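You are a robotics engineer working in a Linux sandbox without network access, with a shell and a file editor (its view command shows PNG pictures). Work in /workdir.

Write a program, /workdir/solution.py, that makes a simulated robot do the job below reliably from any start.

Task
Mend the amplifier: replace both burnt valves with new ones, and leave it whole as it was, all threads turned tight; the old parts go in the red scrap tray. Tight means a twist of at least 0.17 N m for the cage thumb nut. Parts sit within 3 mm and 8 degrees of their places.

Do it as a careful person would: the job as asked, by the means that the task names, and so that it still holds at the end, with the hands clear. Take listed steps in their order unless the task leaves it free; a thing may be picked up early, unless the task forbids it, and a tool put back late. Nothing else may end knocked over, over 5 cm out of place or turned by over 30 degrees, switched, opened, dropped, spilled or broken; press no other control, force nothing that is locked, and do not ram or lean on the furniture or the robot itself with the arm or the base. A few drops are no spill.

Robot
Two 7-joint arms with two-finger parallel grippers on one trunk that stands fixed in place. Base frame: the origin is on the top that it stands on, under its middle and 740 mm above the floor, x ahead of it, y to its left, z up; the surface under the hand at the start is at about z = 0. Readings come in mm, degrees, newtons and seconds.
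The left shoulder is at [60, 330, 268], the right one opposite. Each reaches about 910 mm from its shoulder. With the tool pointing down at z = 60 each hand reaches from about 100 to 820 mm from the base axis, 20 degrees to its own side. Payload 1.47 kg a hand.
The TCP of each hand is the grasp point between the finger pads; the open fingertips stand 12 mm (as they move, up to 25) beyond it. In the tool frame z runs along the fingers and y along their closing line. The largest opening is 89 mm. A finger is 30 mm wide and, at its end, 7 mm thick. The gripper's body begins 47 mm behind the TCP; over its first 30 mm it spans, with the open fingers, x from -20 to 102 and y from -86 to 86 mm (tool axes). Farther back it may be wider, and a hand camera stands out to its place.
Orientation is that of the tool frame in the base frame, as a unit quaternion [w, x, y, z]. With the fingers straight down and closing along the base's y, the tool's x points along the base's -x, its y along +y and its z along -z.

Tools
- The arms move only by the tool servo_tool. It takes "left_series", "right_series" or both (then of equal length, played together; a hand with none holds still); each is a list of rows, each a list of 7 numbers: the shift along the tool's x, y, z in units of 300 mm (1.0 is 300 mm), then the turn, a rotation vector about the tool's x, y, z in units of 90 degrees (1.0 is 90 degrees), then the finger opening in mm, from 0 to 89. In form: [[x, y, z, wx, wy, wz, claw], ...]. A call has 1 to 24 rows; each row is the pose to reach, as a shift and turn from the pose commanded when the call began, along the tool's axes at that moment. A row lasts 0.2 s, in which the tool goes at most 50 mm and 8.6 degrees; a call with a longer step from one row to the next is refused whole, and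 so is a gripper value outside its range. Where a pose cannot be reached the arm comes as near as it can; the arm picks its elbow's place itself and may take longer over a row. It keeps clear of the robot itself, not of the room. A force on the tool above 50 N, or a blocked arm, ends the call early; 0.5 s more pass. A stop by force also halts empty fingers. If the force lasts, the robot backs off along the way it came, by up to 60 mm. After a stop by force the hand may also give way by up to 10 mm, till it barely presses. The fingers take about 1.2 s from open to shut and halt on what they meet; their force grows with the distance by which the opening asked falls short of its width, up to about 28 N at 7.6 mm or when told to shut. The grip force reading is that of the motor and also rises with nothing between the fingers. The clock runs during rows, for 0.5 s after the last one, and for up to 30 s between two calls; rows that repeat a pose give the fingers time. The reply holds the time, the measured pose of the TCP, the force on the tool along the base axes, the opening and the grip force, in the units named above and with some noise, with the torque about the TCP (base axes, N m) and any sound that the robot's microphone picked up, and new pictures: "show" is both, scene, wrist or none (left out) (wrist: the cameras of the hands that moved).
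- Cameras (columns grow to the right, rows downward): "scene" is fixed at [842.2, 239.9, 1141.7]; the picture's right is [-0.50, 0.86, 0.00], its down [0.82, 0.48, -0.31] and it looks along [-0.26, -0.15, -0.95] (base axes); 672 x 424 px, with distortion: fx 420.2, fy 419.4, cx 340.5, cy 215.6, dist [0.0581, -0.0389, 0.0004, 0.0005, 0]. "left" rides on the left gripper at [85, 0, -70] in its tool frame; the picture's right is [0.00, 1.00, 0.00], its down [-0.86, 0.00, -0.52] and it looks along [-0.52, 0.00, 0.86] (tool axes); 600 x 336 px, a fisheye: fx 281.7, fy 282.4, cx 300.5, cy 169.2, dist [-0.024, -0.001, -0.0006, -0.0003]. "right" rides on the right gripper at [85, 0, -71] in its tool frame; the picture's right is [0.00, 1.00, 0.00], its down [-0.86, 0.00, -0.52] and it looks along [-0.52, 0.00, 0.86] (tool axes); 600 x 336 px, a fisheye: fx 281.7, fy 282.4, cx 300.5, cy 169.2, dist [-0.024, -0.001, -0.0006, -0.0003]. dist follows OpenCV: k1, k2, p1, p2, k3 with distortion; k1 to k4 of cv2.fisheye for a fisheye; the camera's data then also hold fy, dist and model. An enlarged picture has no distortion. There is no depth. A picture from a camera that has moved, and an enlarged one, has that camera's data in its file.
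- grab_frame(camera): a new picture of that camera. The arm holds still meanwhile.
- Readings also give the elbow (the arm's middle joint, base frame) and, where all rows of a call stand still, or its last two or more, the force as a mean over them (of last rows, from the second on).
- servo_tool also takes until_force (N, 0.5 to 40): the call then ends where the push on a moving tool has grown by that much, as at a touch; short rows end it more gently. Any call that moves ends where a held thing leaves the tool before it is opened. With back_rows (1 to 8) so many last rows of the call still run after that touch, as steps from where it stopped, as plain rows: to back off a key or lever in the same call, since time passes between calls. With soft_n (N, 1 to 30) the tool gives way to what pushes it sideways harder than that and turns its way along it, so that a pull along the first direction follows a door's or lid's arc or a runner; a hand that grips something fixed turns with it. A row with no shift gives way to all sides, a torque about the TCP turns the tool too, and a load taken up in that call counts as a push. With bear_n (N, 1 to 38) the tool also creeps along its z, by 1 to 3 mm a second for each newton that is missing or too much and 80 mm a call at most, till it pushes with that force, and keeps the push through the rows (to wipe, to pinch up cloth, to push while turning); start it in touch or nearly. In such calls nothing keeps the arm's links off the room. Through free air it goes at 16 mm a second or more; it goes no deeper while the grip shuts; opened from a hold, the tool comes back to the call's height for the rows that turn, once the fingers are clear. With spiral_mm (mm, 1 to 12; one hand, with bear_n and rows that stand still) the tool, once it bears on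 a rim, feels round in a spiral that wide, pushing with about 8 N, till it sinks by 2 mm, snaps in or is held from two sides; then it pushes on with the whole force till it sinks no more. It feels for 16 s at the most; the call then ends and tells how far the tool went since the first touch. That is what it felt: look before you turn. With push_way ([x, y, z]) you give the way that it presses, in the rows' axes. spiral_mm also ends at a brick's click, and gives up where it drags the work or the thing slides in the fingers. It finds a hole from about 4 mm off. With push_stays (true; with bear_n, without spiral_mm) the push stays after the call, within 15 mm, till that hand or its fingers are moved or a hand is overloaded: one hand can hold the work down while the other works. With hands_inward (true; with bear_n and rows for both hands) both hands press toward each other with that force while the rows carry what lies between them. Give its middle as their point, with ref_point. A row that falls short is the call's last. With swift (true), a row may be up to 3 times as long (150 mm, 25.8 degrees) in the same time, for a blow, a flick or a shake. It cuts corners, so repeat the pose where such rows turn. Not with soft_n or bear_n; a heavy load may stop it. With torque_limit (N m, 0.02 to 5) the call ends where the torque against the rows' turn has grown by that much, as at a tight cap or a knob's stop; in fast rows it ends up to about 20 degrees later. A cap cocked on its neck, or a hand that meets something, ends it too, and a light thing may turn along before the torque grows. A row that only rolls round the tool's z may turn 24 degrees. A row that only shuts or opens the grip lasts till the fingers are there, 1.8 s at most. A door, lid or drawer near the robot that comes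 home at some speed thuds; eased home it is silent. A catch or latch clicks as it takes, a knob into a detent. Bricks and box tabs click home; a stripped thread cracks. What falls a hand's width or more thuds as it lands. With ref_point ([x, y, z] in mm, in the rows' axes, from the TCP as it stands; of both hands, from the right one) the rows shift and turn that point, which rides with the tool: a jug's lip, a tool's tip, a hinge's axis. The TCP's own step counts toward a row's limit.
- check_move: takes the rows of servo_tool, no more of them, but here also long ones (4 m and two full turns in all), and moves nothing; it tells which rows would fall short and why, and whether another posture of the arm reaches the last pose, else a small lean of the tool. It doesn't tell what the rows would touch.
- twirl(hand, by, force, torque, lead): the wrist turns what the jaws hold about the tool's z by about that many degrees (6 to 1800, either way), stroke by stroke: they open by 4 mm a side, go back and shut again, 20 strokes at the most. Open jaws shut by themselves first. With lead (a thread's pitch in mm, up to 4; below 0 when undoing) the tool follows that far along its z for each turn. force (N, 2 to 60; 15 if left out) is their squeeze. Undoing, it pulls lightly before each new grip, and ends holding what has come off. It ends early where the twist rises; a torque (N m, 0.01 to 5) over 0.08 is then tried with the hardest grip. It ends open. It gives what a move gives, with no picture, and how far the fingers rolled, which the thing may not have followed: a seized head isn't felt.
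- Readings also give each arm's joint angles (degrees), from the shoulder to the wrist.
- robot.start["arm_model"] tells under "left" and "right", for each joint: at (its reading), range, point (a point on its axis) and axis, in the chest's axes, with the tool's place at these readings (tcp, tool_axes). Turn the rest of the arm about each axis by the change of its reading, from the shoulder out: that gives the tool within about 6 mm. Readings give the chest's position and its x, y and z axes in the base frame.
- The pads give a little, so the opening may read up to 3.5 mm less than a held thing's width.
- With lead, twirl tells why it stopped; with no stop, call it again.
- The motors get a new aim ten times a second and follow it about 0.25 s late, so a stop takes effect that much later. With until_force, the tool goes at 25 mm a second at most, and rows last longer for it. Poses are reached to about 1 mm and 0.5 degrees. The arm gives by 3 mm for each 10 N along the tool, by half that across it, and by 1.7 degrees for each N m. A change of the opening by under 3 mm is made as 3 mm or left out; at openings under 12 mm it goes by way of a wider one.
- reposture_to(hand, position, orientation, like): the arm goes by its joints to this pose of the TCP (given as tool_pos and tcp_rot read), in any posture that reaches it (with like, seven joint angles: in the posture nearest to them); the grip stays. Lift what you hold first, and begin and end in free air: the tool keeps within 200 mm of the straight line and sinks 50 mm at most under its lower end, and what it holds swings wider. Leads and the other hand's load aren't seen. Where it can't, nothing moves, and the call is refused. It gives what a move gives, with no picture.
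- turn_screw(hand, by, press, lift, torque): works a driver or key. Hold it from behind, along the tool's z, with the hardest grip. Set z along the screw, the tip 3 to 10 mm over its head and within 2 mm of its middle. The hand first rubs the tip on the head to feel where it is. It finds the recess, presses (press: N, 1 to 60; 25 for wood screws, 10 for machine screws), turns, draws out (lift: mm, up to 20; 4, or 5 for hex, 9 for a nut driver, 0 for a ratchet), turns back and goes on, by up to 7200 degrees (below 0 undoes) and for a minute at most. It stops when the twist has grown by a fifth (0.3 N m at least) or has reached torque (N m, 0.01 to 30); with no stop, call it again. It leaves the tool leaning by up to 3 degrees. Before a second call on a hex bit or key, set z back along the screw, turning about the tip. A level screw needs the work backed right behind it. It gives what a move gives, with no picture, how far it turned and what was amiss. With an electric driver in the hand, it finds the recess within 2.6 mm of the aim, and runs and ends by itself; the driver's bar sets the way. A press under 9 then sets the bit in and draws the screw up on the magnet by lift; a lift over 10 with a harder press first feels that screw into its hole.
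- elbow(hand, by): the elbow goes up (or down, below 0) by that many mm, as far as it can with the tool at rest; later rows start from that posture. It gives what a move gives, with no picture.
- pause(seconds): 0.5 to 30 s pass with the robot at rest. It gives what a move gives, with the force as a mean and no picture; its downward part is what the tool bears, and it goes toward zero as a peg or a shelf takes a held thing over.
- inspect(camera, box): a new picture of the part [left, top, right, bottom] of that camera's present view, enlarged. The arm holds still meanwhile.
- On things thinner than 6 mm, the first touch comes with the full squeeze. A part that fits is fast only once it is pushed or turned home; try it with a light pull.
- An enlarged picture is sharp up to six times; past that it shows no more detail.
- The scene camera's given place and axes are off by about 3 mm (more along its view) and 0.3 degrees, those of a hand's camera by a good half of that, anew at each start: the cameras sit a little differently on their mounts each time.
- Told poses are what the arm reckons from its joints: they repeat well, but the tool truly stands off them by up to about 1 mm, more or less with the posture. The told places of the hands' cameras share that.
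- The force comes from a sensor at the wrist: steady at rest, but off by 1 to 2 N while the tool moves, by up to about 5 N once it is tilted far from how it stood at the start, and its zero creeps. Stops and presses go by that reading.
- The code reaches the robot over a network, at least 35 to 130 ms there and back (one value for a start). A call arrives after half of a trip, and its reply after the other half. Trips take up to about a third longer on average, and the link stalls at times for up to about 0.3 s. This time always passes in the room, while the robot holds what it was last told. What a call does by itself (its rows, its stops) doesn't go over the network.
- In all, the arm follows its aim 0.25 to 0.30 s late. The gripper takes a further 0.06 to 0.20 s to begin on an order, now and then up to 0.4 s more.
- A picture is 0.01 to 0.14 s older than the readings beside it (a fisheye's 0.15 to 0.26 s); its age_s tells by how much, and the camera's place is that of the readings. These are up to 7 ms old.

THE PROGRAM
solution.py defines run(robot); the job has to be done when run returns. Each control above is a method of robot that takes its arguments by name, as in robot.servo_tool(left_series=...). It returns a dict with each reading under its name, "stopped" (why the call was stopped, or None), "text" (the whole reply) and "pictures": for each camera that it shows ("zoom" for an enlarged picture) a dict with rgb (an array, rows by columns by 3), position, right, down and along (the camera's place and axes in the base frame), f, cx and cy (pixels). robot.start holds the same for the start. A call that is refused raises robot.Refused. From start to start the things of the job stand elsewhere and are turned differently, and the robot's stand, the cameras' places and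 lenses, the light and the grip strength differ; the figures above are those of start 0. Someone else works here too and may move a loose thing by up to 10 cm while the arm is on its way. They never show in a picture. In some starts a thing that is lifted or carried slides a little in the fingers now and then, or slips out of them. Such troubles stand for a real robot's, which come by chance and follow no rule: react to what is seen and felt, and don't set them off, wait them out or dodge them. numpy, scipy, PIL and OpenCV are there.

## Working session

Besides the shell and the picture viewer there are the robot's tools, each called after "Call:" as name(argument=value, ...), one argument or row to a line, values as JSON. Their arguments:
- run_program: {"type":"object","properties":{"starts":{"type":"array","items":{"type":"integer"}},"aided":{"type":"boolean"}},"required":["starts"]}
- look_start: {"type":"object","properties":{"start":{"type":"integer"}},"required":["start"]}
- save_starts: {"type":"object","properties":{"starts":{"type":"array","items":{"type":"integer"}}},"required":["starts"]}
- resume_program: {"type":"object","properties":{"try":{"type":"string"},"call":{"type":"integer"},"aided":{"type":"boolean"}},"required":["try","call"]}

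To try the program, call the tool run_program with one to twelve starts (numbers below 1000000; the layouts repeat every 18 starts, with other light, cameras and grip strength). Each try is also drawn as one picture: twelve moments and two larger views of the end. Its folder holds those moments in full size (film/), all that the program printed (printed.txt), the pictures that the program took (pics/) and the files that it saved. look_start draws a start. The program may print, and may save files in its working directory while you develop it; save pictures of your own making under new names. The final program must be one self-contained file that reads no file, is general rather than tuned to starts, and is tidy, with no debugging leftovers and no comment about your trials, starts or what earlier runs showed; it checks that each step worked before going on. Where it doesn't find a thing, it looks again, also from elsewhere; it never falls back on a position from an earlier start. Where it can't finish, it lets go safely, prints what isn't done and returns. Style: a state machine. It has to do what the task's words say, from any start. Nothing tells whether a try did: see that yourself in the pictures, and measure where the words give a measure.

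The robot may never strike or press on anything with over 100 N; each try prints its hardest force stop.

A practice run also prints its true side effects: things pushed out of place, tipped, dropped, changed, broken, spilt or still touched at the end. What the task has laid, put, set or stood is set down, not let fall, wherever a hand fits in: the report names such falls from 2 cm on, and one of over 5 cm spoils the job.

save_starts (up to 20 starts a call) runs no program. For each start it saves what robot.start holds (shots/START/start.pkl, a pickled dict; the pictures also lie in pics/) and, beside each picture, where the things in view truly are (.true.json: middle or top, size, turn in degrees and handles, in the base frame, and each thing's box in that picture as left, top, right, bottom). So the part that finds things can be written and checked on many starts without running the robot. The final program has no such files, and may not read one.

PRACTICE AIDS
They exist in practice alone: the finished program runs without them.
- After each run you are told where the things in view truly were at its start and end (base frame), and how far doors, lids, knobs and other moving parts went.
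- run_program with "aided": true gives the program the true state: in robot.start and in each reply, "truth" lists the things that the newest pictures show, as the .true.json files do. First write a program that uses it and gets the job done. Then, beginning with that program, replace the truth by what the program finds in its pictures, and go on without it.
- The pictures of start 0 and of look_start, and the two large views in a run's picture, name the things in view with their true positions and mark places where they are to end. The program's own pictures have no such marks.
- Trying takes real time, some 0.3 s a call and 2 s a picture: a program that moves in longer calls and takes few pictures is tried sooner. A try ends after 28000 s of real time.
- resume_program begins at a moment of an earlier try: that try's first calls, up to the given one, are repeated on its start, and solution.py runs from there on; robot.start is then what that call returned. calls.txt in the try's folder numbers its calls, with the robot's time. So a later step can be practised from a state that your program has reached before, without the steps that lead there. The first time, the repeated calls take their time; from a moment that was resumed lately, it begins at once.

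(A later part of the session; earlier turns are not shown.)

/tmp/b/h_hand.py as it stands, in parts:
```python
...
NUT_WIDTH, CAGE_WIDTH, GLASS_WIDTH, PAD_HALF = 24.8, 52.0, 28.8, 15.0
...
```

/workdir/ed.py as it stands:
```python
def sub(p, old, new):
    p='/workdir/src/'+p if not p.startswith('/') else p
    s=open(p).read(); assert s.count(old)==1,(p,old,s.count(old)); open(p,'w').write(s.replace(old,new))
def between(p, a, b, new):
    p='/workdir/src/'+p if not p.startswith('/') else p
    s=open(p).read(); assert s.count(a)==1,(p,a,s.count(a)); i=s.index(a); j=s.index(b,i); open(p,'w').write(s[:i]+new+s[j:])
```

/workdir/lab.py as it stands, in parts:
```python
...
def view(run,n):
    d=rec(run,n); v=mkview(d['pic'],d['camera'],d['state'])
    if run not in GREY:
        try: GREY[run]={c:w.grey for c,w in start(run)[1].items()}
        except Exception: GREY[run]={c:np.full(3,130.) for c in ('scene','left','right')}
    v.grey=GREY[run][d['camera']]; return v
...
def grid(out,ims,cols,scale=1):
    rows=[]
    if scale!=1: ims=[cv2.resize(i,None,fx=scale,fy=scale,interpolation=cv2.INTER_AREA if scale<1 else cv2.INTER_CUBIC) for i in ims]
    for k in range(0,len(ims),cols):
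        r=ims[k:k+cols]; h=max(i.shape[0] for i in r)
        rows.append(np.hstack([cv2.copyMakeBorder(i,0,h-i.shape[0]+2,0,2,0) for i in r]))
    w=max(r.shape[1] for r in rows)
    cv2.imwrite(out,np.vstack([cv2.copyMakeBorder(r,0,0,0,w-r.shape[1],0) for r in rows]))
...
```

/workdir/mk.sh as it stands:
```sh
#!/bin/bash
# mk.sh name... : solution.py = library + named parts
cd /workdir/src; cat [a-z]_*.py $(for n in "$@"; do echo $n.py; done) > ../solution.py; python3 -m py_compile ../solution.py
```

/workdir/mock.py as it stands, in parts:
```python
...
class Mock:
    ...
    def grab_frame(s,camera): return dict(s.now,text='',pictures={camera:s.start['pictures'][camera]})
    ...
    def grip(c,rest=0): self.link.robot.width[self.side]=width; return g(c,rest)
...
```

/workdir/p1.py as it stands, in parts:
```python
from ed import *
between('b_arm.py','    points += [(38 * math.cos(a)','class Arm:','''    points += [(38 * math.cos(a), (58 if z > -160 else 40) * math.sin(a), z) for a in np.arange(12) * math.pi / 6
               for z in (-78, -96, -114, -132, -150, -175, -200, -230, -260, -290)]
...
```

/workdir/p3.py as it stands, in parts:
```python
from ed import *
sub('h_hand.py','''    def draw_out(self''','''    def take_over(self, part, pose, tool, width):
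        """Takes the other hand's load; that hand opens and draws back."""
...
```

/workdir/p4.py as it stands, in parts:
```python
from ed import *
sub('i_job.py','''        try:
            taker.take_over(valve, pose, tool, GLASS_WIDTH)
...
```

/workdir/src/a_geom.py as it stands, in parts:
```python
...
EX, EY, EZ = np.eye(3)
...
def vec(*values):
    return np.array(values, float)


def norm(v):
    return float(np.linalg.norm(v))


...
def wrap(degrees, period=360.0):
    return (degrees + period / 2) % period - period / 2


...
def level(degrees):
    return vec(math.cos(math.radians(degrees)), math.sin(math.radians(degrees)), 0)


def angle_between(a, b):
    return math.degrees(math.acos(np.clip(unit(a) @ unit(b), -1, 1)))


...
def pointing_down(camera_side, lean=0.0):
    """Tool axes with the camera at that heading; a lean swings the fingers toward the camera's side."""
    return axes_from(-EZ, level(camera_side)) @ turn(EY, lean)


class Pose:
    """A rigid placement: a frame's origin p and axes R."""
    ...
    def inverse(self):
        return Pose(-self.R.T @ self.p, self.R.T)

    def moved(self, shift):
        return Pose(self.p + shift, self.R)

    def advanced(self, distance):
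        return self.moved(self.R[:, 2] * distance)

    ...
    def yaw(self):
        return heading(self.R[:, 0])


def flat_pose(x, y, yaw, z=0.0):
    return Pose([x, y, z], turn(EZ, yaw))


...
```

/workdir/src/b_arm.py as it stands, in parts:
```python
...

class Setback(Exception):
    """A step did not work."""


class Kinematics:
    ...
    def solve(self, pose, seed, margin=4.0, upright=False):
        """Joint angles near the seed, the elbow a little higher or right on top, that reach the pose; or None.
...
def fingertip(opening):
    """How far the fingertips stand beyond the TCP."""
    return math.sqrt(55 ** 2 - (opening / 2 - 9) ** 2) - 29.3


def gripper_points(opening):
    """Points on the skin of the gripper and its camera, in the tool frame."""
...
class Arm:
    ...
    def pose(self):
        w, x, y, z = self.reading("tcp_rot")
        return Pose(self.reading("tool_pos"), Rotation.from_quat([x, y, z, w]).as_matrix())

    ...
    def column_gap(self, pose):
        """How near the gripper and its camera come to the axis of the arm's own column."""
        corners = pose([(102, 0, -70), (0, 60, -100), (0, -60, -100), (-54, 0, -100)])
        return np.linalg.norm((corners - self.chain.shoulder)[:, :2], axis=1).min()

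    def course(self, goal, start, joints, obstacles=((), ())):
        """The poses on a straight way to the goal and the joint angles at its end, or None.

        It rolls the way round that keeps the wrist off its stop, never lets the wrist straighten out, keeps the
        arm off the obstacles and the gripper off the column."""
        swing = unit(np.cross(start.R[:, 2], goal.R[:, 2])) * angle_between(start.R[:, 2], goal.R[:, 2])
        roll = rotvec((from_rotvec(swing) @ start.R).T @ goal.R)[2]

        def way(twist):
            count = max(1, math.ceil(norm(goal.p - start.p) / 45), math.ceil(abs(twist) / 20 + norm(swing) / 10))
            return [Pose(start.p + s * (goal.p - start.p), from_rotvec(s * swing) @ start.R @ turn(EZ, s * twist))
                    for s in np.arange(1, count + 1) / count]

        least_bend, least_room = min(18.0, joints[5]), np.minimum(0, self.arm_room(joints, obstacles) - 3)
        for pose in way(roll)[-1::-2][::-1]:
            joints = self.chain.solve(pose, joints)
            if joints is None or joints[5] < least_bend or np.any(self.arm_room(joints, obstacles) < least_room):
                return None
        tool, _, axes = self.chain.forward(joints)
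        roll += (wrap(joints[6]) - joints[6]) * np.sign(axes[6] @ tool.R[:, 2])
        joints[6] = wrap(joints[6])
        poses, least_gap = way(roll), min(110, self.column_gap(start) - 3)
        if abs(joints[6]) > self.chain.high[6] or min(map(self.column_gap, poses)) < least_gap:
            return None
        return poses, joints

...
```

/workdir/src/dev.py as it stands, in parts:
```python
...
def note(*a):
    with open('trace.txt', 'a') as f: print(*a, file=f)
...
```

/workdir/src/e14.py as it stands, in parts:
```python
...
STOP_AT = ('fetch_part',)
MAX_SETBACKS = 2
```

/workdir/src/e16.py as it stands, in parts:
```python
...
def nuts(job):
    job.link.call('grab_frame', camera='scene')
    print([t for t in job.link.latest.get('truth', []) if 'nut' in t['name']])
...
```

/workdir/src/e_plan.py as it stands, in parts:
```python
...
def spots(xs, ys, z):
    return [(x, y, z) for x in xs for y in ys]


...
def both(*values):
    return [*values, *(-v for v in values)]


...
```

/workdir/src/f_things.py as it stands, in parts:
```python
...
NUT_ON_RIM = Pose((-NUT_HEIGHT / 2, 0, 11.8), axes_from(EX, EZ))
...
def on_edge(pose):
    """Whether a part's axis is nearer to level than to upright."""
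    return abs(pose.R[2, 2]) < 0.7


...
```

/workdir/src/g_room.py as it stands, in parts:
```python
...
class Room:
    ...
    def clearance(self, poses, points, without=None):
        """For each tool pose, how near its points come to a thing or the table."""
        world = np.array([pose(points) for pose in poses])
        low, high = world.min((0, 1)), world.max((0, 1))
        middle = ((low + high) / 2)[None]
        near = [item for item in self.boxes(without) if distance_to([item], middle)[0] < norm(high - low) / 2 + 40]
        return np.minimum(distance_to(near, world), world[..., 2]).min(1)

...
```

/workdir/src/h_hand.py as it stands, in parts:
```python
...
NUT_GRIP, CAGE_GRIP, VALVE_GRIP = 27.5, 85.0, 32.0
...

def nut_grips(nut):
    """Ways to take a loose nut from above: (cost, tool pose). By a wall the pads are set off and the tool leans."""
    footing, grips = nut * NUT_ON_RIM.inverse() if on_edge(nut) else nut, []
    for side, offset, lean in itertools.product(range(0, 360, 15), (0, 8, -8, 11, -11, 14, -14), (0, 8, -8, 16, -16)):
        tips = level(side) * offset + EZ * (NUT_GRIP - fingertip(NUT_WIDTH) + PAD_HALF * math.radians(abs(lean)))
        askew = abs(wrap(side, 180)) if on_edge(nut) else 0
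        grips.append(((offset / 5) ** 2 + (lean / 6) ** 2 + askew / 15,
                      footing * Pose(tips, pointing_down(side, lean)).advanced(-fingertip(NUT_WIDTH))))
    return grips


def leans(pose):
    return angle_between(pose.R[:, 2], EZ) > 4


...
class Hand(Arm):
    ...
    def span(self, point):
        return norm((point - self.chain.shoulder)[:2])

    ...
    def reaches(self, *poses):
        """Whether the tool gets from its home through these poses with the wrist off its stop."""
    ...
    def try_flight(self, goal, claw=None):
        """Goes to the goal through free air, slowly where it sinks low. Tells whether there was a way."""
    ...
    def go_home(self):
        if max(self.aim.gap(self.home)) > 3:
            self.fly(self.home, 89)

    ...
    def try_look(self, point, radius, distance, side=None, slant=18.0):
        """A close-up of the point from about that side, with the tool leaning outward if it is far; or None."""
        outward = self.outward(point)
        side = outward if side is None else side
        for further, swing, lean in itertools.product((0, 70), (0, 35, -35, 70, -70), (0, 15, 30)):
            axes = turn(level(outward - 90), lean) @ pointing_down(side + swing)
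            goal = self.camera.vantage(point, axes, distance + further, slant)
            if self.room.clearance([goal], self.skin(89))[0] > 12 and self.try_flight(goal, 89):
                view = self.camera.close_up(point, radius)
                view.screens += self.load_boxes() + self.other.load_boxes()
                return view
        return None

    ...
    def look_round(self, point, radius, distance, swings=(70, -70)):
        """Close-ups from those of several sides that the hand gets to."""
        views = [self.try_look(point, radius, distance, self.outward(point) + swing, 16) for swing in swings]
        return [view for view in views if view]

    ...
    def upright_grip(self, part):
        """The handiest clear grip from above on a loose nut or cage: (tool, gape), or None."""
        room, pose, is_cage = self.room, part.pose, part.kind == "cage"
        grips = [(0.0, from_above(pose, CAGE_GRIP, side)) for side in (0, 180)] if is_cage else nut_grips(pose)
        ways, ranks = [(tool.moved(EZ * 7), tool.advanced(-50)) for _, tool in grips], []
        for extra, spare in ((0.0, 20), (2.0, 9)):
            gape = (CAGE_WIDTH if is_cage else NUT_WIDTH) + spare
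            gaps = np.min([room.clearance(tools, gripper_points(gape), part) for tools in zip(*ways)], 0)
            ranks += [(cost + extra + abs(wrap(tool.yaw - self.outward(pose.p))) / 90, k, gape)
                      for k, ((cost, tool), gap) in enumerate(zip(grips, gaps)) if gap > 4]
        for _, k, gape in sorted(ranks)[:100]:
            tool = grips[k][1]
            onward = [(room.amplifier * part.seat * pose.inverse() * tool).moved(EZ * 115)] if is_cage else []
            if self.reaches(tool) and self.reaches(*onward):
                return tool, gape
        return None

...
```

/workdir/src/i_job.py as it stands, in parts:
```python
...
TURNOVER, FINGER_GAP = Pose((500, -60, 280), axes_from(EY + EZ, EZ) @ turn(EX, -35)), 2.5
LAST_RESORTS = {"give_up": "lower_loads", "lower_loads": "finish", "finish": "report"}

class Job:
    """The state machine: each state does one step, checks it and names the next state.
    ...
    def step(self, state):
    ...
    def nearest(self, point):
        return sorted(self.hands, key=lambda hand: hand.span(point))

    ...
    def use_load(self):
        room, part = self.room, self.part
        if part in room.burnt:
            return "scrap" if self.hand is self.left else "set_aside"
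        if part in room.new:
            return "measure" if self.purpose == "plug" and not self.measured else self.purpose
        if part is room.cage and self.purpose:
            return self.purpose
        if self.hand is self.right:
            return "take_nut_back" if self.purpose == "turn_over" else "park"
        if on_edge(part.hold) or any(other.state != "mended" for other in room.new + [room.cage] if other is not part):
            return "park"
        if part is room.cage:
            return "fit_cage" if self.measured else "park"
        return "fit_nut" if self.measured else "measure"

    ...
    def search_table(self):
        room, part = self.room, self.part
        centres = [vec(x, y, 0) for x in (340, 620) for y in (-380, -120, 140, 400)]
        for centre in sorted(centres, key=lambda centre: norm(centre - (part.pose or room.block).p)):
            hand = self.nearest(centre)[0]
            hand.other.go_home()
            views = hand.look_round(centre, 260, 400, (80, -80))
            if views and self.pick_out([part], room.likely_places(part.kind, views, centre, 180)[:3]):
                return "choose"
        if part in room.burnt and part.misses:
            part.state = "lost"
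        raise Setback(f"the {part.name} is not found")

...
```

```bash
cd /workdir && grep -n "def pointing_down" -A6 src/a_geom.py; cat m9.py | head -60; python3 - <<'E'
from PIL import Image
im=Image.open('runs/054_start200/film/11_1869s.png'); print(im.size)
E
ls runs/054_start200/film
```

```text
71:def pointing_down(camera_side, lean=0.0):
72-    """Tool axes with the camera at that heading; a lean swings the fingers toward the camera's side."""
73-    return axes_from(-EZ, level(camera_side)) @ turn(EY, lean)
74-
75-
76-class Pose:
77-    """A rigid placement: a frame's origin p and axes R."""
"""Mock of the cage's rescue from tipped poses: args n,rest,seed"""
import mock
from mock import *
Hand.check_cage=lambda self: None
def play(self,steps,**k):
    if steps and steps[-1][1]<11.5 and not self.link.robot.width[self.side] and getattr(self,'_w',0)!=CAGE_WALL: self.link.robot.width[self.side]=24.8
    return mock._grip(self,steps,**k)
Hand.play=play
RESTS=[Pose((np.abs(R[2])@CAGE_HALF)*EZ-R@CAGE_MIDDLE,R) for R in (np.eye(3),turn(EY,90),turn(EX,180),turn(EX,90))]
def trial(n,k,seed):
    np.random.seed(n); robot=Mock(n); mock.JOB=job=Job(robot); room=job.room
    job.step('survey'); job.measured=True; job.right.camera.error=vec(.01,0,0)
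    for p in room.burnt: p.state,p.pose='scrapped',room.tray*resting_valve(-2,TRAY_FLOOR)
    for p,s in zip(room.new,[b.seat for b in room.burnt]): p.state,p.seat='mended',s
    cage=room.cage; cage.state='missing'
    for p in room.nuts: p.state='lost'
    hold=from_above(flat_pose(0,0,0),CAGE_GRIP,0).inverse(); park=next(job.left.parkings(cage,hold)); rng=np.random.default_rng(seed+100*n)
    lat=np.array(spots(np.linspace(-84,84,15),np.linspace(-26,26,5),10)+spots(np.linspace(-84,84,15),np.linspace(-26,26,5),46)+spots(np.linspace(-84,84,15),np.linspace(-26,26,5),92))
    while True:
        c=room.amplifier.p+rng.uniform(.3,1.1)*(park.p-room.amplifier.p)+rng.normal(0,55,3)
        place=flat_pose(c[0],c[1],rng.uniform(0,360))
        if distance_to(room.boxes(),(place*RESTS[k])(lat)).min()>1: break
    cage.state,cage.pose='loose',place*RESTS[k]
    state='choose'; seq=[]; t0=time.time()
    while state and state not in('finish',):
        t1=time.time()
        if state not in('choose',): seq.append(state)
        s=state; state=job.step(state)
        if s=='rescue_cage' and state=='choose': seq[-1]+=f'({job.hand.side[0]},{cage.width or 0:.0f})'
        if s=='drag_cage': seq[-1]+=f'{job.hand.side[0]}{cage.pose(CAGE_MIDDLE)[:2].round()}{heading(-cage.pose.R[:,2]):.0f}'
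        if time.time()-t1>8: seq[-1]+=f'<{time.time()-t1:.0f}s>'
        if job.setbacks: break
    print(f'{n},{k},{seed}',place.p[:2].round(),round(heading(-(place*RESTS[k]).R[:,2])),'OK' if not job.setbacks else 'FAIL',f'{time.time()-t0:.0f}s',' '.join(x for x in seq if x not in('use_load','fetch_part','find_again','lift_part','check_seat')),robot.worst[:2],flush=True)
if __name__=='__main__':
    for a in sys.argv[1:]: trial(*map(int,a.split(',')))
(640, 400)
00_0s.png
01_48s.png
02_134s.png
03_207s.png
04_317s.png
05_487s.png
06_740s.png
07_882s.png
08_1046s.png
09_1224s.png
10_1569s.png
11_1869s.png
```

```bash
cd /workdir && python3 - <<'E'
from ed import *
between('h_hand.py', 'def nut_grips(nut):', 'def leans(pose):', '''def nut_grips(nut):
    """Ways to take a loose nut from above: (cost, tool pose). By a wall the pads are set off and the tool leans."""
    footing, grips = nut * NUT_ON_RIM.inverse() if on_edge(nut) else nut, []
    stances = list(itertools.product((0, 8, -8, 11, -11, 14, -14), (0, 8, -8, 16, -16)))
    stances += [(3 if on_edge(nut) else -10, lean) for lean in (-26, -36)]
    for side, (offset, lean) in itertools.product(range(0, 360, 15), stances):
        tips = level(side) * offset + EZ * (NUT_GRIP - fingertip(NUT_WIDTH) + PAD_HALF * math.radians(abs(lean)))
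        askew = abs(wrap(side, 180)) if on_edge(nut) else 0
        grips.append(((offset / 5) ** 2 + (lean / 6) ** 2 + askew / 15,
                      footing * Pose(tips, pointing_down(side, lean)).advanced(-fingertip(NUT_WIDTH))))
    return grips


''')
sub('h_hand.py', '''        ways, ranks = [(tool.moved(EZ * 7), tool.advanced(-50)) for _, tool in grips], []
''', '''        ways, ranks = [(tool.moved(EZ * 7), tool.advanced(-50)) for _, tool in grips], []
''')
sub('h_hand.py', '''                      for k, ((cost, tool), gap) in enumerate(zip(grips, gaps)) if gap > 4]
''', '''                      for k, ((cost, tool), gap) in enumerate(zip(grips, gaps))
                      if gap > 4 and self.column_gap(tool) > COLUMN_GAP]
''')
sub('b_arm.py', 'min(110, self.column_gap(start) - 3)', 'min(COLUMN_GAP, self.column_gap(start) - 3)')
sub('b_arm.py', '''class Setback(Exception):''', '''COLUMN_GAP = 110.0


class Setback(Exception):''')
sub('h_hand.py', '''        """A close-up of the point from about that side, with the tool leaning outward if it is far; or None."""
        outward = self.outward(point)
        side = outward if side is None else side
        for further, swing, lean in itertools.product((0, 70), (0, 35, -35, 70, -70), (0, 15, 30)):
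''', '''        """A close-up of the point from about that side, with the tool leaning if it is far or very near; or None."""
        outward, leanings = self.outward(point), (0, 15, 30) if self.span(point) > 220 else (0, -20, -35)
        side = outward if side is None else side
        for further, swing, lean in itertools.product((0, 70), (0, 35, -35, 70, -70), leanings):
''')
sub('i_job.py', '''        centres = [vec(x, y, 0) for x in (340, 620) for y in (-380, -120, 140, 400)]
        for centre in sorted(centres, key=lambda centre: norm(centre - (part.pose or room.block).p)):
            hand = self.nearest(centre)[0]
            hand.other.go_home()
            views = hand.look_round(centre, 260, 400, (80, -80))
''', '''        swings = ((80, -80), (0, 130), (-130, 40))[part.misses % 3]
        for centre in sorted(SEARCH_GRID, key=lambda centre: norm(centre - (part.pose or room.block).p)):
            hand = self.nearest(centre)[0]
            hand.other.go_home()
            views = hand.look_round(centre, 260, 400, swings)
''')
sub('i_job.py', '''LAST_RESORTS =''', '''SEARCH_GRID = np.array(spots((340, 620), (-380, -120, 140, 400), 0) + spots([130], both(210, 450), 0)
                       + spots((340, 620), both(630), 0))
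LAST_RESORTS =''')
sub('i_job.py', '''        if on_edge(part.hold) or any(other.state != "mended" for other in room.new + [room.cage] if other is not part):
            return "park"
''', '''        too_early = any(other.state != "mended" for other in room.new + [room.cage] if other is not part)
        if too_early or part.kind == "nut" and abs(part.hold.R[2, 2]) < 0.91:
            return "park"
''')
E
grep -n "def spots" -A4 src/*.py | head; grep -n "def both" -A3 src/a_geom.py; cat > m11.py <<'E'
"""Mock: a nut near an arm's foot or at the table's side. args n,x,y,yaw(-1 = flat)"""
import mock
from mock import *
def trial(n,x,y,yaw):
    np.random.seed(n); robot=Mock(n); mock.JOB=job=Job(robot); room=job.room
    job.step('survey'); job.measured=True; job.right.camera.error=vec(.01,0,0)
    nut=room.nuts[0]; pose=flat_pose(x,y,0) if yaw<0 else flat_pose(x,y,yaw)*NUT_ON_RIM
    nut.state,nut.pose='missing',pose; job.part=nut
    h=job.nearest(pose.p)[0]; out=[]
    for sw in ((70, -70), (110, -20), (20, -110)):
        V=[h.try_look(pose.p*(1,1,0)+EZ*18,73,230,h.outward(pose.p)+s,16) and (round(h.aim.yaw),round(angle_between(h.aim.R[:,2],-EZ))) for s in sw]; out.append(V)
    nut.state='stray'; state='fetch_part'; seq=[]
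    while state and state not in('undo_nut','search_seats'):
        seq.append(state); s=state; state=job.step(state)
        if s=='fetch_part' and state=='lift_part': seq[-1]+=f'({job.hand.side[0]},lean {angle_between(job.grip[0].R[:,2],-EZ):.0f},j{job.hand.chain.solve(job.grip[0],job.hand.home_joints).round()})'
        if job.setbacks: break
    print((n,x,y,yaw),out,seq,nut.state,robot.worst[:2],flush=True)
if __name__=='__main__':
    for a in sys.argv[1:]:
        if a.startswith('g'):
            n=int(a[1:]); robot=Mock(n); mock.JOB=job=Job(robot); job.step('survey')
            for c in SEARCH_GRID:
                h=job.nearest(c)[0]; h.other.go_home()
                print(c[:2],[[h.try_look(c,260,400,h.outward(c)+s,16) and (round(h.aim.yaw),round(angle_between(h.aim.R[:,2],-EZ))) for s in sw] for sw in ((80, -80), (0, 130), (-130, 40))],robot.worst[:1])
        else: trial(*map(int,a.split(',')))
E
export OMP_NUM_THREADS=1; timeout 500 python3 m11.py g2 2,135,323,84 2,135,323,-1 2,160,300,-1 2,120,220,30 2,100,450,10 2,150,-300,100 2,400,650,-1 2>&1 | cut -c1-330
```

```text
src/e_plan.py:22:def spots(xs, ys, z):
src/e_plan.py-23-    return [(x, y, z) for x in xs for y in ys]
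src/e_plan.py-24-
src/e_plan.py-25-
src/e_plan.py-26-def ring(radius, count, z):
[ 340 -380] [[(70, 0), (-90, 0)], [(-10, 0), (120, 0)], [(-140, 0), (30, 0)]] []
[ 340 -120] [[(117, 0), (-43, 0)], [(37, 0), (167, 0)], [(-93, 0), (77, 0)]] []
[340 140] [[(46, 0), (-114, 0)], [(-34, 0), (96, 0)], [(-164, 0), (6, 0)]] []
[340 400] [[(94, 0), (-66, 0)], [(14, 0), (144, 0)], [(-116, 0), (54, 0)]] []
[ 620 -380] [[(75, 0), (-85, 0)], [(-5, 0), (125, 0)], [(-135, 0), (35, 0)]] []
[ 620 -120] [[(101, 0), (-59, 0)], [(21, 0), (151, 0)], [(-109, 0), (61, 0)]] []
[620 140] [[(61, 0), (-99, 0)], [(-19, 0), (111, 0)], [(-149, 0), (21, 0)]] []
[620 400] [[(87, 0), (-73, 0)], [(7, 0), (137, 0)], [(-123, 0), (47, 0)]] []
[130 210] [[(21, 20), (-105, 0)], [(-95, 0), (69, 20)], [(136, 20), (-20, 0)]] []
[130 450] [[None, None], [None, None], [None, None]] []
[ 130 -210] [[(105, 0), (-21, 20)], [(60, 0), (-136, 20)], [(-69, 20), (100, 0)]] []
[ 130 -450] [[None, None], [None, None], [None, None]] []
[340 630] [[(127, 0), (-33, 0)], [(47, 0), (177, 0)], [(-83, 0), (87, 0)]] []
[ 340 -630] [[(33, 0), (-127, 0)], [(-47, 0), (83, 0)], [(-177, 0), (-7, 0)]] []
[620 630] [[(108, 0), (-52, 0)], [(28, 15), (158, 0)], [(-102, 0), (68, 0)]] []
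[ 620 -630] [[(52, 0), (-108, 0)], [(-28, 15), (102, 0)], [(-158, 0), (12, 0)]] []
(2, 135, 323, 84) [[(64, 35), (-83, 35)], [(99, 20), (-34, 35)], [(14, 35), (-119, 20)]] ['fetch_part', 'choose'] loose []
(2, 135, 323, -1) [[(68, 35), (-79, 35)], [(104, 20), (-29, 35)], [(19, 35), (-114, 20)]] ['fetch_part', 'choose'] loose []
(2, 160, 300, -1) [[(54, 20), (-90, 35)], [(92, 20), (-38, 20)], [(40, 20), (-123, 35)]] ['fetch_part(l,lean 36,j[  3. -12.  14. 170.   4.  58.  -2.])', 'lift_part', 'choose', 'use_load', 'park', 'choose'] loose []
lift_part: the right hand finds no way to [ 91. 220.  79.]
(2, 120, 220, 30) [[None, None], [None, None], [None, None]] ['fetch_part(r,lean 16,j[ 51.  43.  46. 105. -57.  58. -53.])', 'lift_part'] stray []
(2, 100, 450, 10) [[(145, 20), (3, 20)], [(-177, 20), (53, 20)], [(95, 20), (-35, 20)]] ['fetch_part(l,lean 16,j[  -2. -103.  -86.  177.  -81.  118.   22.])', 'lift_part', 'choose', 'use_load', 'park', 'choose'] missing []
(2, 150, -300, 100) [[(88, 35), (-56, 20)], [(121, 35), (-9, 35)], [(39, 35), (-94, 20)]] ['fetch_part(r,lean 36,j[-18. -19.  -6. 177.  17.  56.  14.])', 'lift_part', 'choose', 'use_load', 'park', 'choose'] missing []
(2, 400, 650, -1) [[(113, 0), (-27, 0)], [(153, 0), (23, 0)], [(63, 0), (-67, 0)]] ['fetch_part(l,lean 0,j[-27.  20. -16. 129.  10.  32.  -6.])', 'lift_part', 'choose', 'use_load', 'park', 'choose'] loose []
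```

```bash
cd /workdir && python3 - <<'E'
from ed import *
sub('h_hand.py', '''        for further, swing, lean in itertools.product((0, 70), (0, 35, -35, 70, -70), leanings):
''', '''        for from_home, further, swing, lean in itertools.product((0, 1), (0, 70), (0, 35, -35, 70, -70), leanings):
            if from_home and not self.try_flight(self.home, 89):
                break
''')
E
cat > t60.py <<'E'
import mock
from mock import *
robot=Mock(2); mock.JOB=job=Job(robot); room=job.room; job.step('survey'); h=job.left
print(h.chain.low,h.chain.high,h.chain.shoulder, room.leaflet.p, room.leaflet.yaw)
nut=room.nuts[0]; nut.state='loose'; nut.pose=flat_pose(135,323,84)*NUT_ON_RIM
for c,t in nut_grips(nut.pose):
    if angle_between(t.R[:,2],-EZ)>20 and abs(wrap(t.yaw-h.outward(t.p)))<25:
        print(round(t.yaw),round(angle_between(t.R[:,2],-EZ)),t.p.round(),'col',round(h.column_gap(t)),'clear',room.clearance([t.moved(EZ*7),t.advanced(-50)],gripper_points(45),nut).round(),h.chain.solve(t,h.home_joints),h.reaches(t))
E
export OMP_NUM_THREADS=1; python3 t60.py
```

```text
[-175. -116. -175.   -3. -175.  -95. -175.] [175. 118. 175. 181. 175. 178. 175.] [ 60. 330. 268.] [210. -24.   0.] 91.0
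-36 36 [150. 312.  32.] col 105 clear [11.  5.] [  9.71197792 -16.96821773  17.99223488 174.11255935  -1.28684414
  57.56961769  -9.63429757] False
-21 26 [148. 318.  32.] col 85 clear [11. 42.] [-35.74049358 -67.81681178  79.652329   177.          57.73545922
  84.89519493 -48.65714694] False
-21 36 [152. 317.  32.] col 108 clear [11. 34.] [  3.71046695 -15.43874608  13.39971358 173.01278865   0.36144098
  57.9091093   -5.77819346] False
-6 26 [149. 322.  32.] col 85 clear [11. 48.] [-44.01417452 -61.95146008  75.8370248  177.          55.49730348
  81.68191319 -40.83330945] False
-6 36 [153. 321.  32.] col 108 clear [11. 44.] [ -1.76773898 -14.7949889    8.54922017 172.61080587   2.42348449
  58.07730631  -2.14377119] False
9 26 [149. 325.  32.] col 85 clear [11. 48.] [-53.08816375 -63.07953507  75.56943819 177.          57.38092009
  84.36638138 -36.14392388] False
9 36 [153. 326.  32.] col 108 clear [11. 44.] [ -7.13751577 -15.01365379   3.68995793 172.91212677   4.67081497
  58.07187837   1.36979423] False
24 26 [148. 329.  32.] col 84 clear [11. 48.] [-63.25448225 -71.47573778  78.73367912 177.          62.75800778
  93.46658116 -34.20860881] False
24 36 [151. 330.  32.] col 105 clear [11. 44.] [-12.61494579 -16.09773855  -1.16579753 173.91120664   6.79446876
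  57.90917666   4.91089982] False
```

```bash
cd /workdir && python3 - <<'E'
from ed import *
sub('h_hand.py', 'for lean in (-26, -36)]', 'for lean in (-26, -38)]')
E
cat > src/e25.py <<'E'


MAX_SETBACKS = 4
def fresh_job(robot):
    start = dict(robot.start); start['pictures'] = {c: robot.grab_frame(camera=c)['pictures'][c] for c in ('scene', 'left', 'right')}
    class R:
        def __getattr__(s, k): return start if k == 'start' else getattr(robot, k)
    job = Job(R()); JOB[:] = [job]; return job
def run(robot):
    job = fresh_job(robot); room = job.room
    room.nuts[0].state, room.nuts[0].pose = 'loose', flat_pose(377, 188, 0)
    room.nuts[1].state, room.nuts[1].pose = 'missing', flat_pose(430, 150, 0, 100)
    job.step('survey'); state = 'measure'
    while state:
        state = job.step(state)
def _lc(self):
    n = self.room.nuts[1]; note('nut at', P(n.pose))
    if on_edge(n.pose) or self.left.span(n.pose.p) < 200:
        self.part = n; return 'fetch_part'
    print('nut lies at', P(n.pose)); return None
Job.lift_cage = _lc
E
export OMP_NUM_THREADS=1; timeout 500 python3 m11.py g2 2,135,323,84 2,135,323,-1 2,120,220,30 2>&1 | cut -c1-330 | tail -12; ./mk.sh dev e25; awk '$1>=105 && $1<=124' runs/054_start200/calls.txt | tr '\n' ';'
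```

```text
[130 210] [[(21, 20), (-105, 0)], [(-95, 0), (69, 20)], [(136, 20), (-20, 0)]] []
[130 450] [[(140, 20), (-21, 20)], [(60, 20), (-172, 20)], [(-69, 20), (102, 20)]] []
[ 130 -210] [[(105, 0), (-21, 20)], [(60, 0), (-136, 20)], [(-69, 20), (100, 0)]] []
[ 130 -450] [[(21, 20), (-140, 20)], [(-60, 0), (69, 20)], [(172, 20), (-20, 0)]] []
[340 630] [[(127, 0), (-33, 0)], [(47, 0), (177, 0)], [(-83, 0), (87, 0)]] []
[ 340 -630] [[(33, 0), (-127, 0)], [(-47, 0), (83, 0)], [(-177, 0), (-7, 0)]] []
[620 630] [[(108, 0), (-52, 0)], [(28, 15), (158, 0)], [(-102, 0), (68, 0)]] []
[ 620 -630] [[(52, 0), (-108, 0)], [(-28, 15), (102, 0)], [(-158, 0), (12, 0)]] []
(2, 135, 323, 84) [[(64, 35), (-83, 35)], [(99, 20), (-34, 35)], [(14, 35), (-119, 20)]] ['fetch_part(l,lean 38,j[  3. -13.  14. 171.  -0.  59.  -5.])', 'lift_part', 'choose', 'use_load', 'park', 'choose'] missing []
(2, 135, 323, -1) [[(68, 35), (-79, 35)], [(104, 20), (-29, 35)], [(19, 35), (-114, 20)]] ['fetch_part', 'choose'] loose []
lift_part: the right hand finds no way to [ 91. 220.  79.]
(2, 120, 220, 30) [[None, None], [None, None], [None, None]] ['fetch_part(r,lean 16,j[ 51.  43.  46. 105. -57.  58. -53.])', 'lift_part'] stray []
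105 241.3 s servo_tool;106 245.8 s servo_tool;107 247.3 s servo_tool;108 247.4 s inspect;109 250.2 s servo_tool;110 251.5 s servo_tool;111 252.6 s servo_tool;112 254.6 s servo_tool;113 256.8 s reposture_to;114 258.9 s servo_tool;115 259.0 s inspect;116 261.1 s servo_tool;117 264.2 s servo_tool;118 264.3 s inspect;119 267.0 s servo_tool;120 267.1 s inspect;121 267.2 s grab_frame;122 272.2 s servo_tool;123 272.3 s inspect;124 274.8 s servo_tool;
```

Call:
resume_program(
  try="054_start200",
  call=121,
  aided=true,
)

```text
start 200: the program ran to its end; ended at 901 s after 357 calls; force stops 0; side effects: none; picture: runs/055_start200/film.png
truly, at the start (base frame, mm): amplifier chassis middle [568.0, 88.0, 77.0], turned 102.0 degrees; valve cage middle [562.0, 87.0, 96.0], turned 102.0 degrees; new valve middle [523.0, -355.0, 16.0], turned 41.0 degrees; new valve middle [583.0, -237.0, 54.0], turned 80.0 degrees; cage thumb nut middle [576.0, 21.0, 149.0], turned 102.0 degrees; cage thumb nut middle [548.0, 154.0, 149.0], turned 102.0 degrees; burnt valve middle [568.0, 62.0, 84.0], turned 102.0 degrees; burnt valve middle [557.0, 113.0, 84.0], turned 102.0 degrees; red scrap tray top [575.0, 415.0, 3.0], turned 71.0 degrees; amplifier leaflet middle [213.0, -21.0, 133.0], turned 93.0 degrees; valve block middle [576.0, -274.0, 12.0], turned 80.0 degrees
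truly, at the end (base frame, mm): amplifier chassis middle [568.0, 89.0, 77.0], turned 102.0 degrees; valve cage middle [562.0, 87.0, 96.0], turned 102.0 degrees; new valve middle [523.0, -355.0, 16.0], turned 41.0 degrees; new valve middle [583.0, -237.0, 54.0], turned 80.0 degrees; cage thumb nut middle [135.0, 323.0, 12.0], turned 174.0 degrees; cage thumb nut middle [377.0, 188.0, 6.0], turned 118.0 degrees; red scrap tray top [575.0, 415.0, 3.0], turned 71.0 degrees; pink jack plug middle [166.0, 446.0, 16.0], turned 1.0 degrees; pink jack plug middle [200.0, 446.0, 16.0], turned 178.0 degrees; yellow jack plug middle [126.0, 446.0, 16.0], turned 1.0 degrees; blue jack plug middle [240.0, 446.0, 16.0], turned 1.0 degrees; yellow jack plug middle [92.0, 446.0, 16.0], turned 0.0 degrees; blue jack plug middle [274.0, 446.0, 16.0], turned 178.0 degrees; orange jack plug middle [314.0, 446.0, 16.0], turned 0.0 degrees; teal lead board middle [220.0, 525.0, 5.0], turned 90.0 degrees; orange jack plug middle [348.0, 446.0, 16.0], turned 1.0 degrees
lift_part: the left fingers shut to 0 mm on the thumb nut
lift_part: the left fingers shut to 0 mm on the thumb nut
lift_part: the left fingers shut to 0 mm on the thumb nut
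lift_part: the left fingers shut to 0 mm on the thumb nut
```

```bash
cd /workdir; grep -n "^==\|likely\|SETBACK\|nut at\|fit sight" runs/055_start200/trace.txt | cut -c1-210 | head -90
```

```text
1:== survey (call 0) real 659s ['loose', 'missing', 'fitted', 'fitted', 'fitted', 'missing', 'missing']
36:== measure (call 9) real 687s ['loose', 'missing', 'fitted', 'fitted', 'fitted', 'missing', 'missing']
55:== search_seats (call 20) real 723s ['loose', 'missing', 'fitted', 'fitted', 'fitted', 'missing', 'missing']
62:== search_near (call 24) real 734s ['loose', 'missing', 'fitted', 'fitted', 'fitted', 'missing', 'missing']
68:      likely nut [[631, 297, 0], [598, 141, 50], [610, 111, 50], [616, 51, 50], [613, 0, 50]]
99:== search_table (call 48) real 810s ['loose', 'missing', 'fitted', 'fitted', 'fitted', 'missing', 'missing']
105:      likely nut [[304, -40, 23], [520, 293, 0]]
122:      likely nut [[605, 125, 50], [617, 83, 50], [446, 236, 0], [626, 47, 50], [512, 149, 50], [602, 155, 50], [545, -1, 50], [521, 107, 50]]
146:      likely nut [[349, 457, 0], [358, 514, 0], [319, 475, 0], [322, 514, 0]]
175:      likely nut [[178, -240, 0]]
183:      likely nut [[13, 255, 0], [139, 318, 0], [46, 255, 0], [79, 255, 0], [136, 201, 0], [136, 243, 0], [136, 279, 0], [136, 348, 0]]
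200:== lift_cage (call 122) real 1066s ['loose', 'loose', 'fitted', 'fitted', 'fitted', 'missing', 'missing']
202:nut at [135.3,316.9,11.8] yaw 0.0 z[0.101,0.995,0.0]
203:== fetch_part (call 122) real 1066s ['loose', 'loose', 'fitted', 'fitted', 'fitted', 'missing', 'missing']
205:== lift_part (call 122) real 1068s ['loose', 'loose', 'fitted', 'fitted', 'fitted', 'missing', 'missing']
209:     fit sight nut_outline sup 0.86 seen 1.00 moved [0.8, 1.2, -0.0] 1.4deg -> [136.1,318.2,11.8] yaw 97.8 z[0.077,0.997,-0.0]
215:!! SETBACK lift_part
216:== recover (call 129) real 1090s ['loose', 'loose', 'fitted', 'fitted', 'fitted', 'missing', 'missing']
220:== survey (call 131) real 1096s ['loose', 'missing', 'fitted', 'fitted', 'fitted', 'missing', 'missing']
267:== search_seats (call 140) real 1130s ['loose', 'missing', 'fitted', 'fitted', 'fitted', 'missing', 'missing']
269:== search_near (call 140) real 1130s ['loose', 'missing', 'fitted', 'fitted', 'fitted', 'missing', 'missing']
277:      likely nut [[90, 464, 0], [126, 464, 0], [36, 209, 0], [138, 320, 0], [120, 386, 0], [105, 266, 0], [132, 284, 0], [135, 512, 0]]
324:== measure (call 184) real 1336s ['loose', 'loose', 'fitted', 'fitted', 'fitted', 'missing', 'missing']
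336:== lift_cage (call 192) real 1359s ['loose', 'loose', 'fitted', 'fitted', 'fitted', 'missing', 'missing']
338:nut at [135.5,316.9,11.8] yaw 0.0 z[0.108,0.994,0.0]
339:== fetch_part (call 192) real 1359s ['loose', 'loose', 'fitted', 'fitted', 'fitted', 'missing', 'missing']
341:== lift_part (call 192) real 1360s ['loose', 'loose', 'fitted', 'fitted', 'fitted', 'missing', 'missing']
345:     fit sight nut_outline sup 0.83 seen 1.00 moved [0.8, 1.1, -0.0] 1.8deg -> [136.3,318.0,11.8] yaw -68.8 z[0.077,0.997,0.0]
351:!! SETBACK lift_part
352:== recover (call 199) real 1390s ['loose', 'loose', 'fitted', 'fitted', 'fitted', 'missing', 'missing']
356:== survey (call 201) real 1395s ['loose', 'missing', 'fitted', 'fitted', 'fitted', 'missing', 'missing']
403:== search_seats (call 210) real 1429s ['loose', 'missing', 'fitted', 'fitted', 'fitted', 'missing', 'missing']
416:== search_near (call 219) real 1459s ['loose', 'missing', 'fitted', 'fitted', 'fitted', 'missing', 'missing']
423:      likely nut [[94, 464, 0], [127, 464, 0], [37, 209, 0], [139, 320, 0], [121, 386, 0], [106, 266, 0], [133, 284, 0], [136, 512, 0]]
465:== measure (call 257) real 1634s ['loose', 'loose', 'fitted', 'fitted', 'fitted', 'missing', 'missing']
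478:== lift_cage (call 266) real 1669s ['loose', 'loose', 'fitted', 'fitted', 'fitted', 'missing', 'missing']
480:nut at [135.3,316.9,11.8] yaw 0.0 z[0.092,0.996,0.0]
481:== fetch_part (call 266) real 1669s ['loose', 'loose', 'fitted', 'fitted', 'fitted', 'missing', 'missing']
483:== lift_part (call 266) real 1670s ['loose', 'loose', 'fitted', 'fitted', 'fitted', 'missing', 'missing']
487:     fit sight nut_outline sup 0.87 seen 1.00 moved [1.0, 1.4, 0.0] 0.9deg -> [136.3,318.3,11.8] yaw -18.1 z[0.076,0.997,0.0]
493:!! SETBACK lift_part
494:== recover (call 273) real 1700s ['loose', 'loose', 'fitted', 'fitted', 'fitted', 'missing', 'missing']
498:== survey (call 275) real 1705s ['loose', 'missing', 'fitted', 'fitted', 'fitted', 'missing', 'missing']
545:== search_seats (call 284) real 1738s ['loose', 'missing', 'fitted', 'fitted', 'fitted', 'missing', 'missing']
558:== search_near (call 293) real 1776s ['loose', 'missing', 'fitted', 'fitted', 'fitted', 'missing', 'missing']
565:      likely nut [[90, 464, 0], [126, 464, 0], [30, 209, 0], [138, 320, 0], [120, 386, 0], [105, 266, 0], [132, 284, 0], [135, 509, 0]]
613:== measure (call 337) real 1982s ['loose', 'loose', 'fitted', 'fitted', 'fitted', 'missing', 'missing']
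625:== lift_cage (call 345) real 2005s ['loose', 'loose', 'fitted', 'fitted', 'fitted', 'missing', 'missing']
627:nut at [134.8,317.0,11.8] yaw 0.0 z[0.111,0.994,0.0]
628:== fetch_part (call 345) real 2005s ['loose', 'loose', 'fitted', 'fitted', 'fitted', 'missing', 'missing']
630:== lift_part (call 345) real 2006s ['loose', 'loose', 'fitted', 'fitted', 'fitted', 'missing', 'missing']
634:     fit sight nut_outline sup 0.84 seen 1.00 moved [1.9, 1.1, -0.0] 2.1deg -> [136.8,318.2,11.8] yaw -100.5 z[0.075,0.997,0.0]
640:!! SETBACK lift_part
```

```bash
cd /workdir; sed -n 205,219p runs/055_start200/trace.txt | cut -c1-420; python3 - <<'E'
from lab import *
ims=[cv2.resize(view('055_start200',n).rgb[:,:,::-1],(420,420)) for n in (120,122,124)]
grid('v/a1.png',ims,3)
E
```

```text
== lift_part (call 122) real 1068s ['loose', 'loose', 'fitted', 'fitted', 'fitted', 'missing', 'missing']
     truth [('valve cag',[562,87,96],102,0),('new valve',[523,-355,16],41,92),('new valve',[583,-237,54],80,0),('cage thum',[135,323,12],174,90),('cage thum',[377,188,6],118,0)]
#123 t=468.5 (10r) servo l[16] [180.9,343.7,71.9] F[0.2,1.3,-0.1] T[-0.14,0.04,0.1] op 44.8/0.0 j[-10,-17,-6,6]
#124 t=468.5 (1r) inspe left
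     fit sight nut_outline sup 0.86 seen 1.00 moved [0.8, 1.2, -0.0] 1.4deg -> [136.1,318.2,11.8] yaw 97.8 z[0.077,0.997,-0.0]
#125 t=469.6 (2r) servo l[1] [180.7,345.1,71.0] F[0.2,1.2,-0.2] T[-0.15,0.05,0.09] op 44.8/0.0 j[-10,-17,-7,6]
#126 t=470.8 (2r) servo l[10] [176.1,343.4,64.1] F[0.4,1.3,-0.2] T[-0.16,0.08,0.1] op 44.8/0.1 j[-10,-16,-7,6] until_force=5 left hand out of reach, approached as far as the arm can: row 3 (row 3: the arm would meet the robot's body; short by 6.0 mm and 0.0 degrees)
#127 t=472.5 (2r) servo l[1] [176.2,343.5,64.2] F[0.4,1.3,-0.4] T[-0.17,0.09,0.09] op 0.0/17.0 j[-11,-16,-7,6]
#128 t=474.1 (3r) servo l[1] [176.2,343.5,64.1] F[0.5,1.4,-0.3] T[-0.18,0.08,0.09] op 44.8/0.0 j[-11,-16,-7,6]
#129 t=475.0 (2r) servo l[1] [180.1,345.3,71.2] F[0.4,1.2,0.2] T[-0.14,0.05,0.08] op 44.8/0.0 j[-11,-17,-7,6]
!! SETBACK lift_part
== recover (call 129) real 1090s ['loose', 'loose', 'fitted', 'fitted', 'fitted', 'missing', 'missing']
     truth [('valve cag',[562,87,96],102,0),('new valve',[523,-355,16],41,92),('new valve',[583,-237,54],80,0),('cage thum',[135,323,12],174,90),('cage thum',[377,188,6],118,0)]
#130 t=476.4 (3r) servo l[2] [180.1,345.4,71.2] F[0.3,1.2,0.0] T[-0.15,0.05,0.09] op 52.8/0.1 j[-11,-17,-7,6]
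#131 t=477.5 (2r) servo r[2] [419.4,-380.6,359.9] F[-0.4,-0.3,-0.1] T[0.0,-0.04,-0.01] op 88.7/0.1 j[9,-22,-14,-3]
```

View /workdir/v/a1.png

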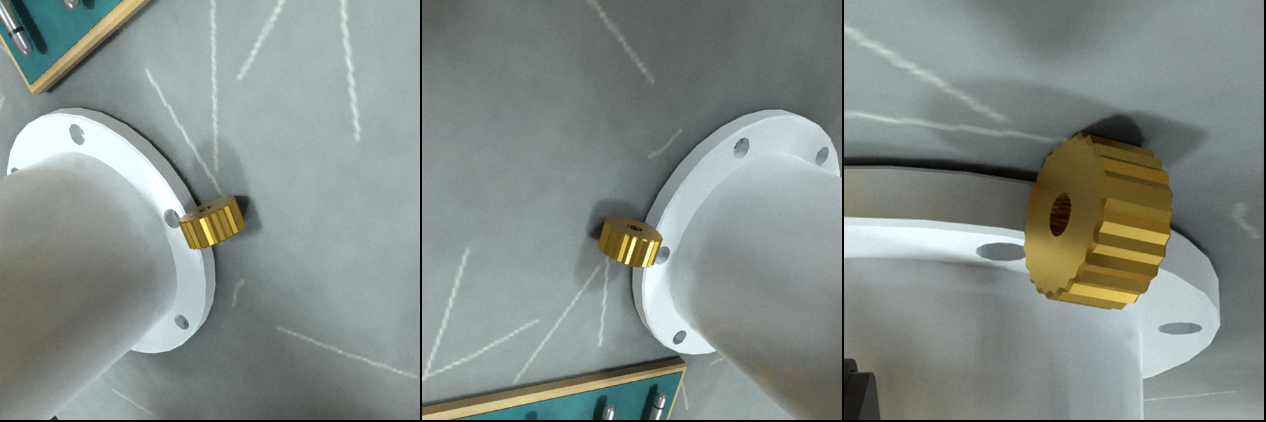

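```bash
cd /workdir; python3 - <<'E'
s=open('src/e25.py').read()
s=s.replace("room.nuts[1].state, room.nuts[1].pose = 'missing', flat_pose(430, 150, 0, 100)","room.nuts[1].state = 'lost'")
s=s[:s.index('def _lc')]+'''_ng = nut_grips
def nut_grips(nut):
    lo, hi = (20, 30) if JOB[0].visits['park'] else (30, 45)
    return [g for g in _ng(nut) if lo < angle_between(g[1].R[:, 2], -EZ) < hi]
def _lc(self):
    n = self.room.nuts[0]; note('nut at', P(n.pose))
    if self.visits['park'] < 2:
        self.part = n; return 'fetch_part'
    print('nut lies at', P(n.pose)); return None
Job.lift_cage = _lc
'''
open('src/e26.py','w').write(s.replace('MAX_SETBACKS = 4','MAX_SETBACKS = 2'))
E
./mk.sh dev e26; cat runs/038_start184/printed.txt; wc -l runs/038_start184/calls.txt
```

```text
hand_over: the valve's stripe is not seen
hand_over: the valve's stripe is not seen
hand_over: the valve's stripe is not seen
set_aside: the new valve does not come to rest where it should
fetch_part: the cage lies where no hand can take it
fetch_part: the cage lies where no hand can take it
fetch_part: the cage lies where no hand can take it
fetch_part: the cage lies where no hand can take it
fetch_part: the cage lies where no hand can take it
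fetch_part: the cage lies where no hand can take it
Not done: thumb nut (loose), thumb nut (loose), cage (loose)
536 runs/038_start184/calls.txt
```

Call:
resume_program(
  try="054_start200",
  call=121,
  aided=true,
)

```text
start 200: the program ran to its end; ended at 334 s after 47 calls; force stops 0; side effects: none; picture: runs/056_start200/film.png
truly, at the start (base frame, mm): amplifier chassis middle [568.0, 88.0, 77.0], turned 102.0 degrees; valve cage middle [562.0, 87.0, 96.0], turned 102.0 degrees; new valve middle [523.0, -355.0, 16.0], turned 41.0 degrees; new valve middle [583.0, -237.0, 54.0], turned 80.0 degrees; cage thumb nut middle [576.0, 21.0, 149.0], turned 102.0 degrees; cage thumb nut middle [548.0, 154.0, 149.0], turned 102.0 degrees; burnt valve middle [568.0, 62.0, 84.0], turned 102.0 degrees; burnt valve middle [557.0, 113.0, 84.0], turned 102.0 degrees; red scrap tray top [575.0, 415.0, 3.0], turned 71.0 degrees; amplifier leaflet middle [213.0, -21.0, 133.0], turned 93.0 degrees; valve block middle [576.0, -274.0, 12.0], turned 80.0 degrees
truly, at the end (base frame, mm): amplifier chassis middle [568.0, 89.0, 77.0], turned 102.0 degrees; valve cage middle [562.0, 87.0, 96.0], turned 102.0 degrees; new valve middle [523.0, -355.0, 16.0], turned 41.0 degrees; new valve middle [583.0, -237.0, 54.0], turned 80.0 degrees; cage thumb nut middle [135.0, 323.0, 12.0], turned 174.0 degrees; cage thumb nut middle [385.0, 187.0, 6.0], turned 118.0 degrees; red scrap tray top [575.0, 415.0, 3.0], turned 71.0 degrees; amplifier leaflet middle [213.0, -21.0, 133.0], turned 93.0 degrees; orange jack plug middle [348.0, 446.0, 16.0], turned 1.0 degrees; orange jack plug middle [314.0, 446.0, 16.0], turned 0.0 degrees; red scrap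 tray middle [575.0, 415.0, 15.0], turned 71.0 degrees; blue jack plug middle [274.0, 446.0, 16.0], turned 178.0 degrees; blue jack plug middle [240.0, 446.0, 16.0], turned 1.0 degrees; pink jack plug middle [200.0, 446.0, 16.0], turned 178.0 degrees; green band t-shirt middle [412.0, -544.0, 46.0], its own corners (two of the hem, then the upper outer ends) [[313.0, -501.0, 2.0], [345.0, -519.0, 1.0], [315.0, -583.0, 30.0], [315.0, -569.0, 4.0]], the middle of its top edge [470.0, -565.0, 79.0], 13% lying open; pink jack plug middle [166.0, 446.0, 16.0], turned 1.0 degrees
nut lies at [386.0,186.2,0.0] yaw 0.0 z[0.0,0.0,1.0]
```

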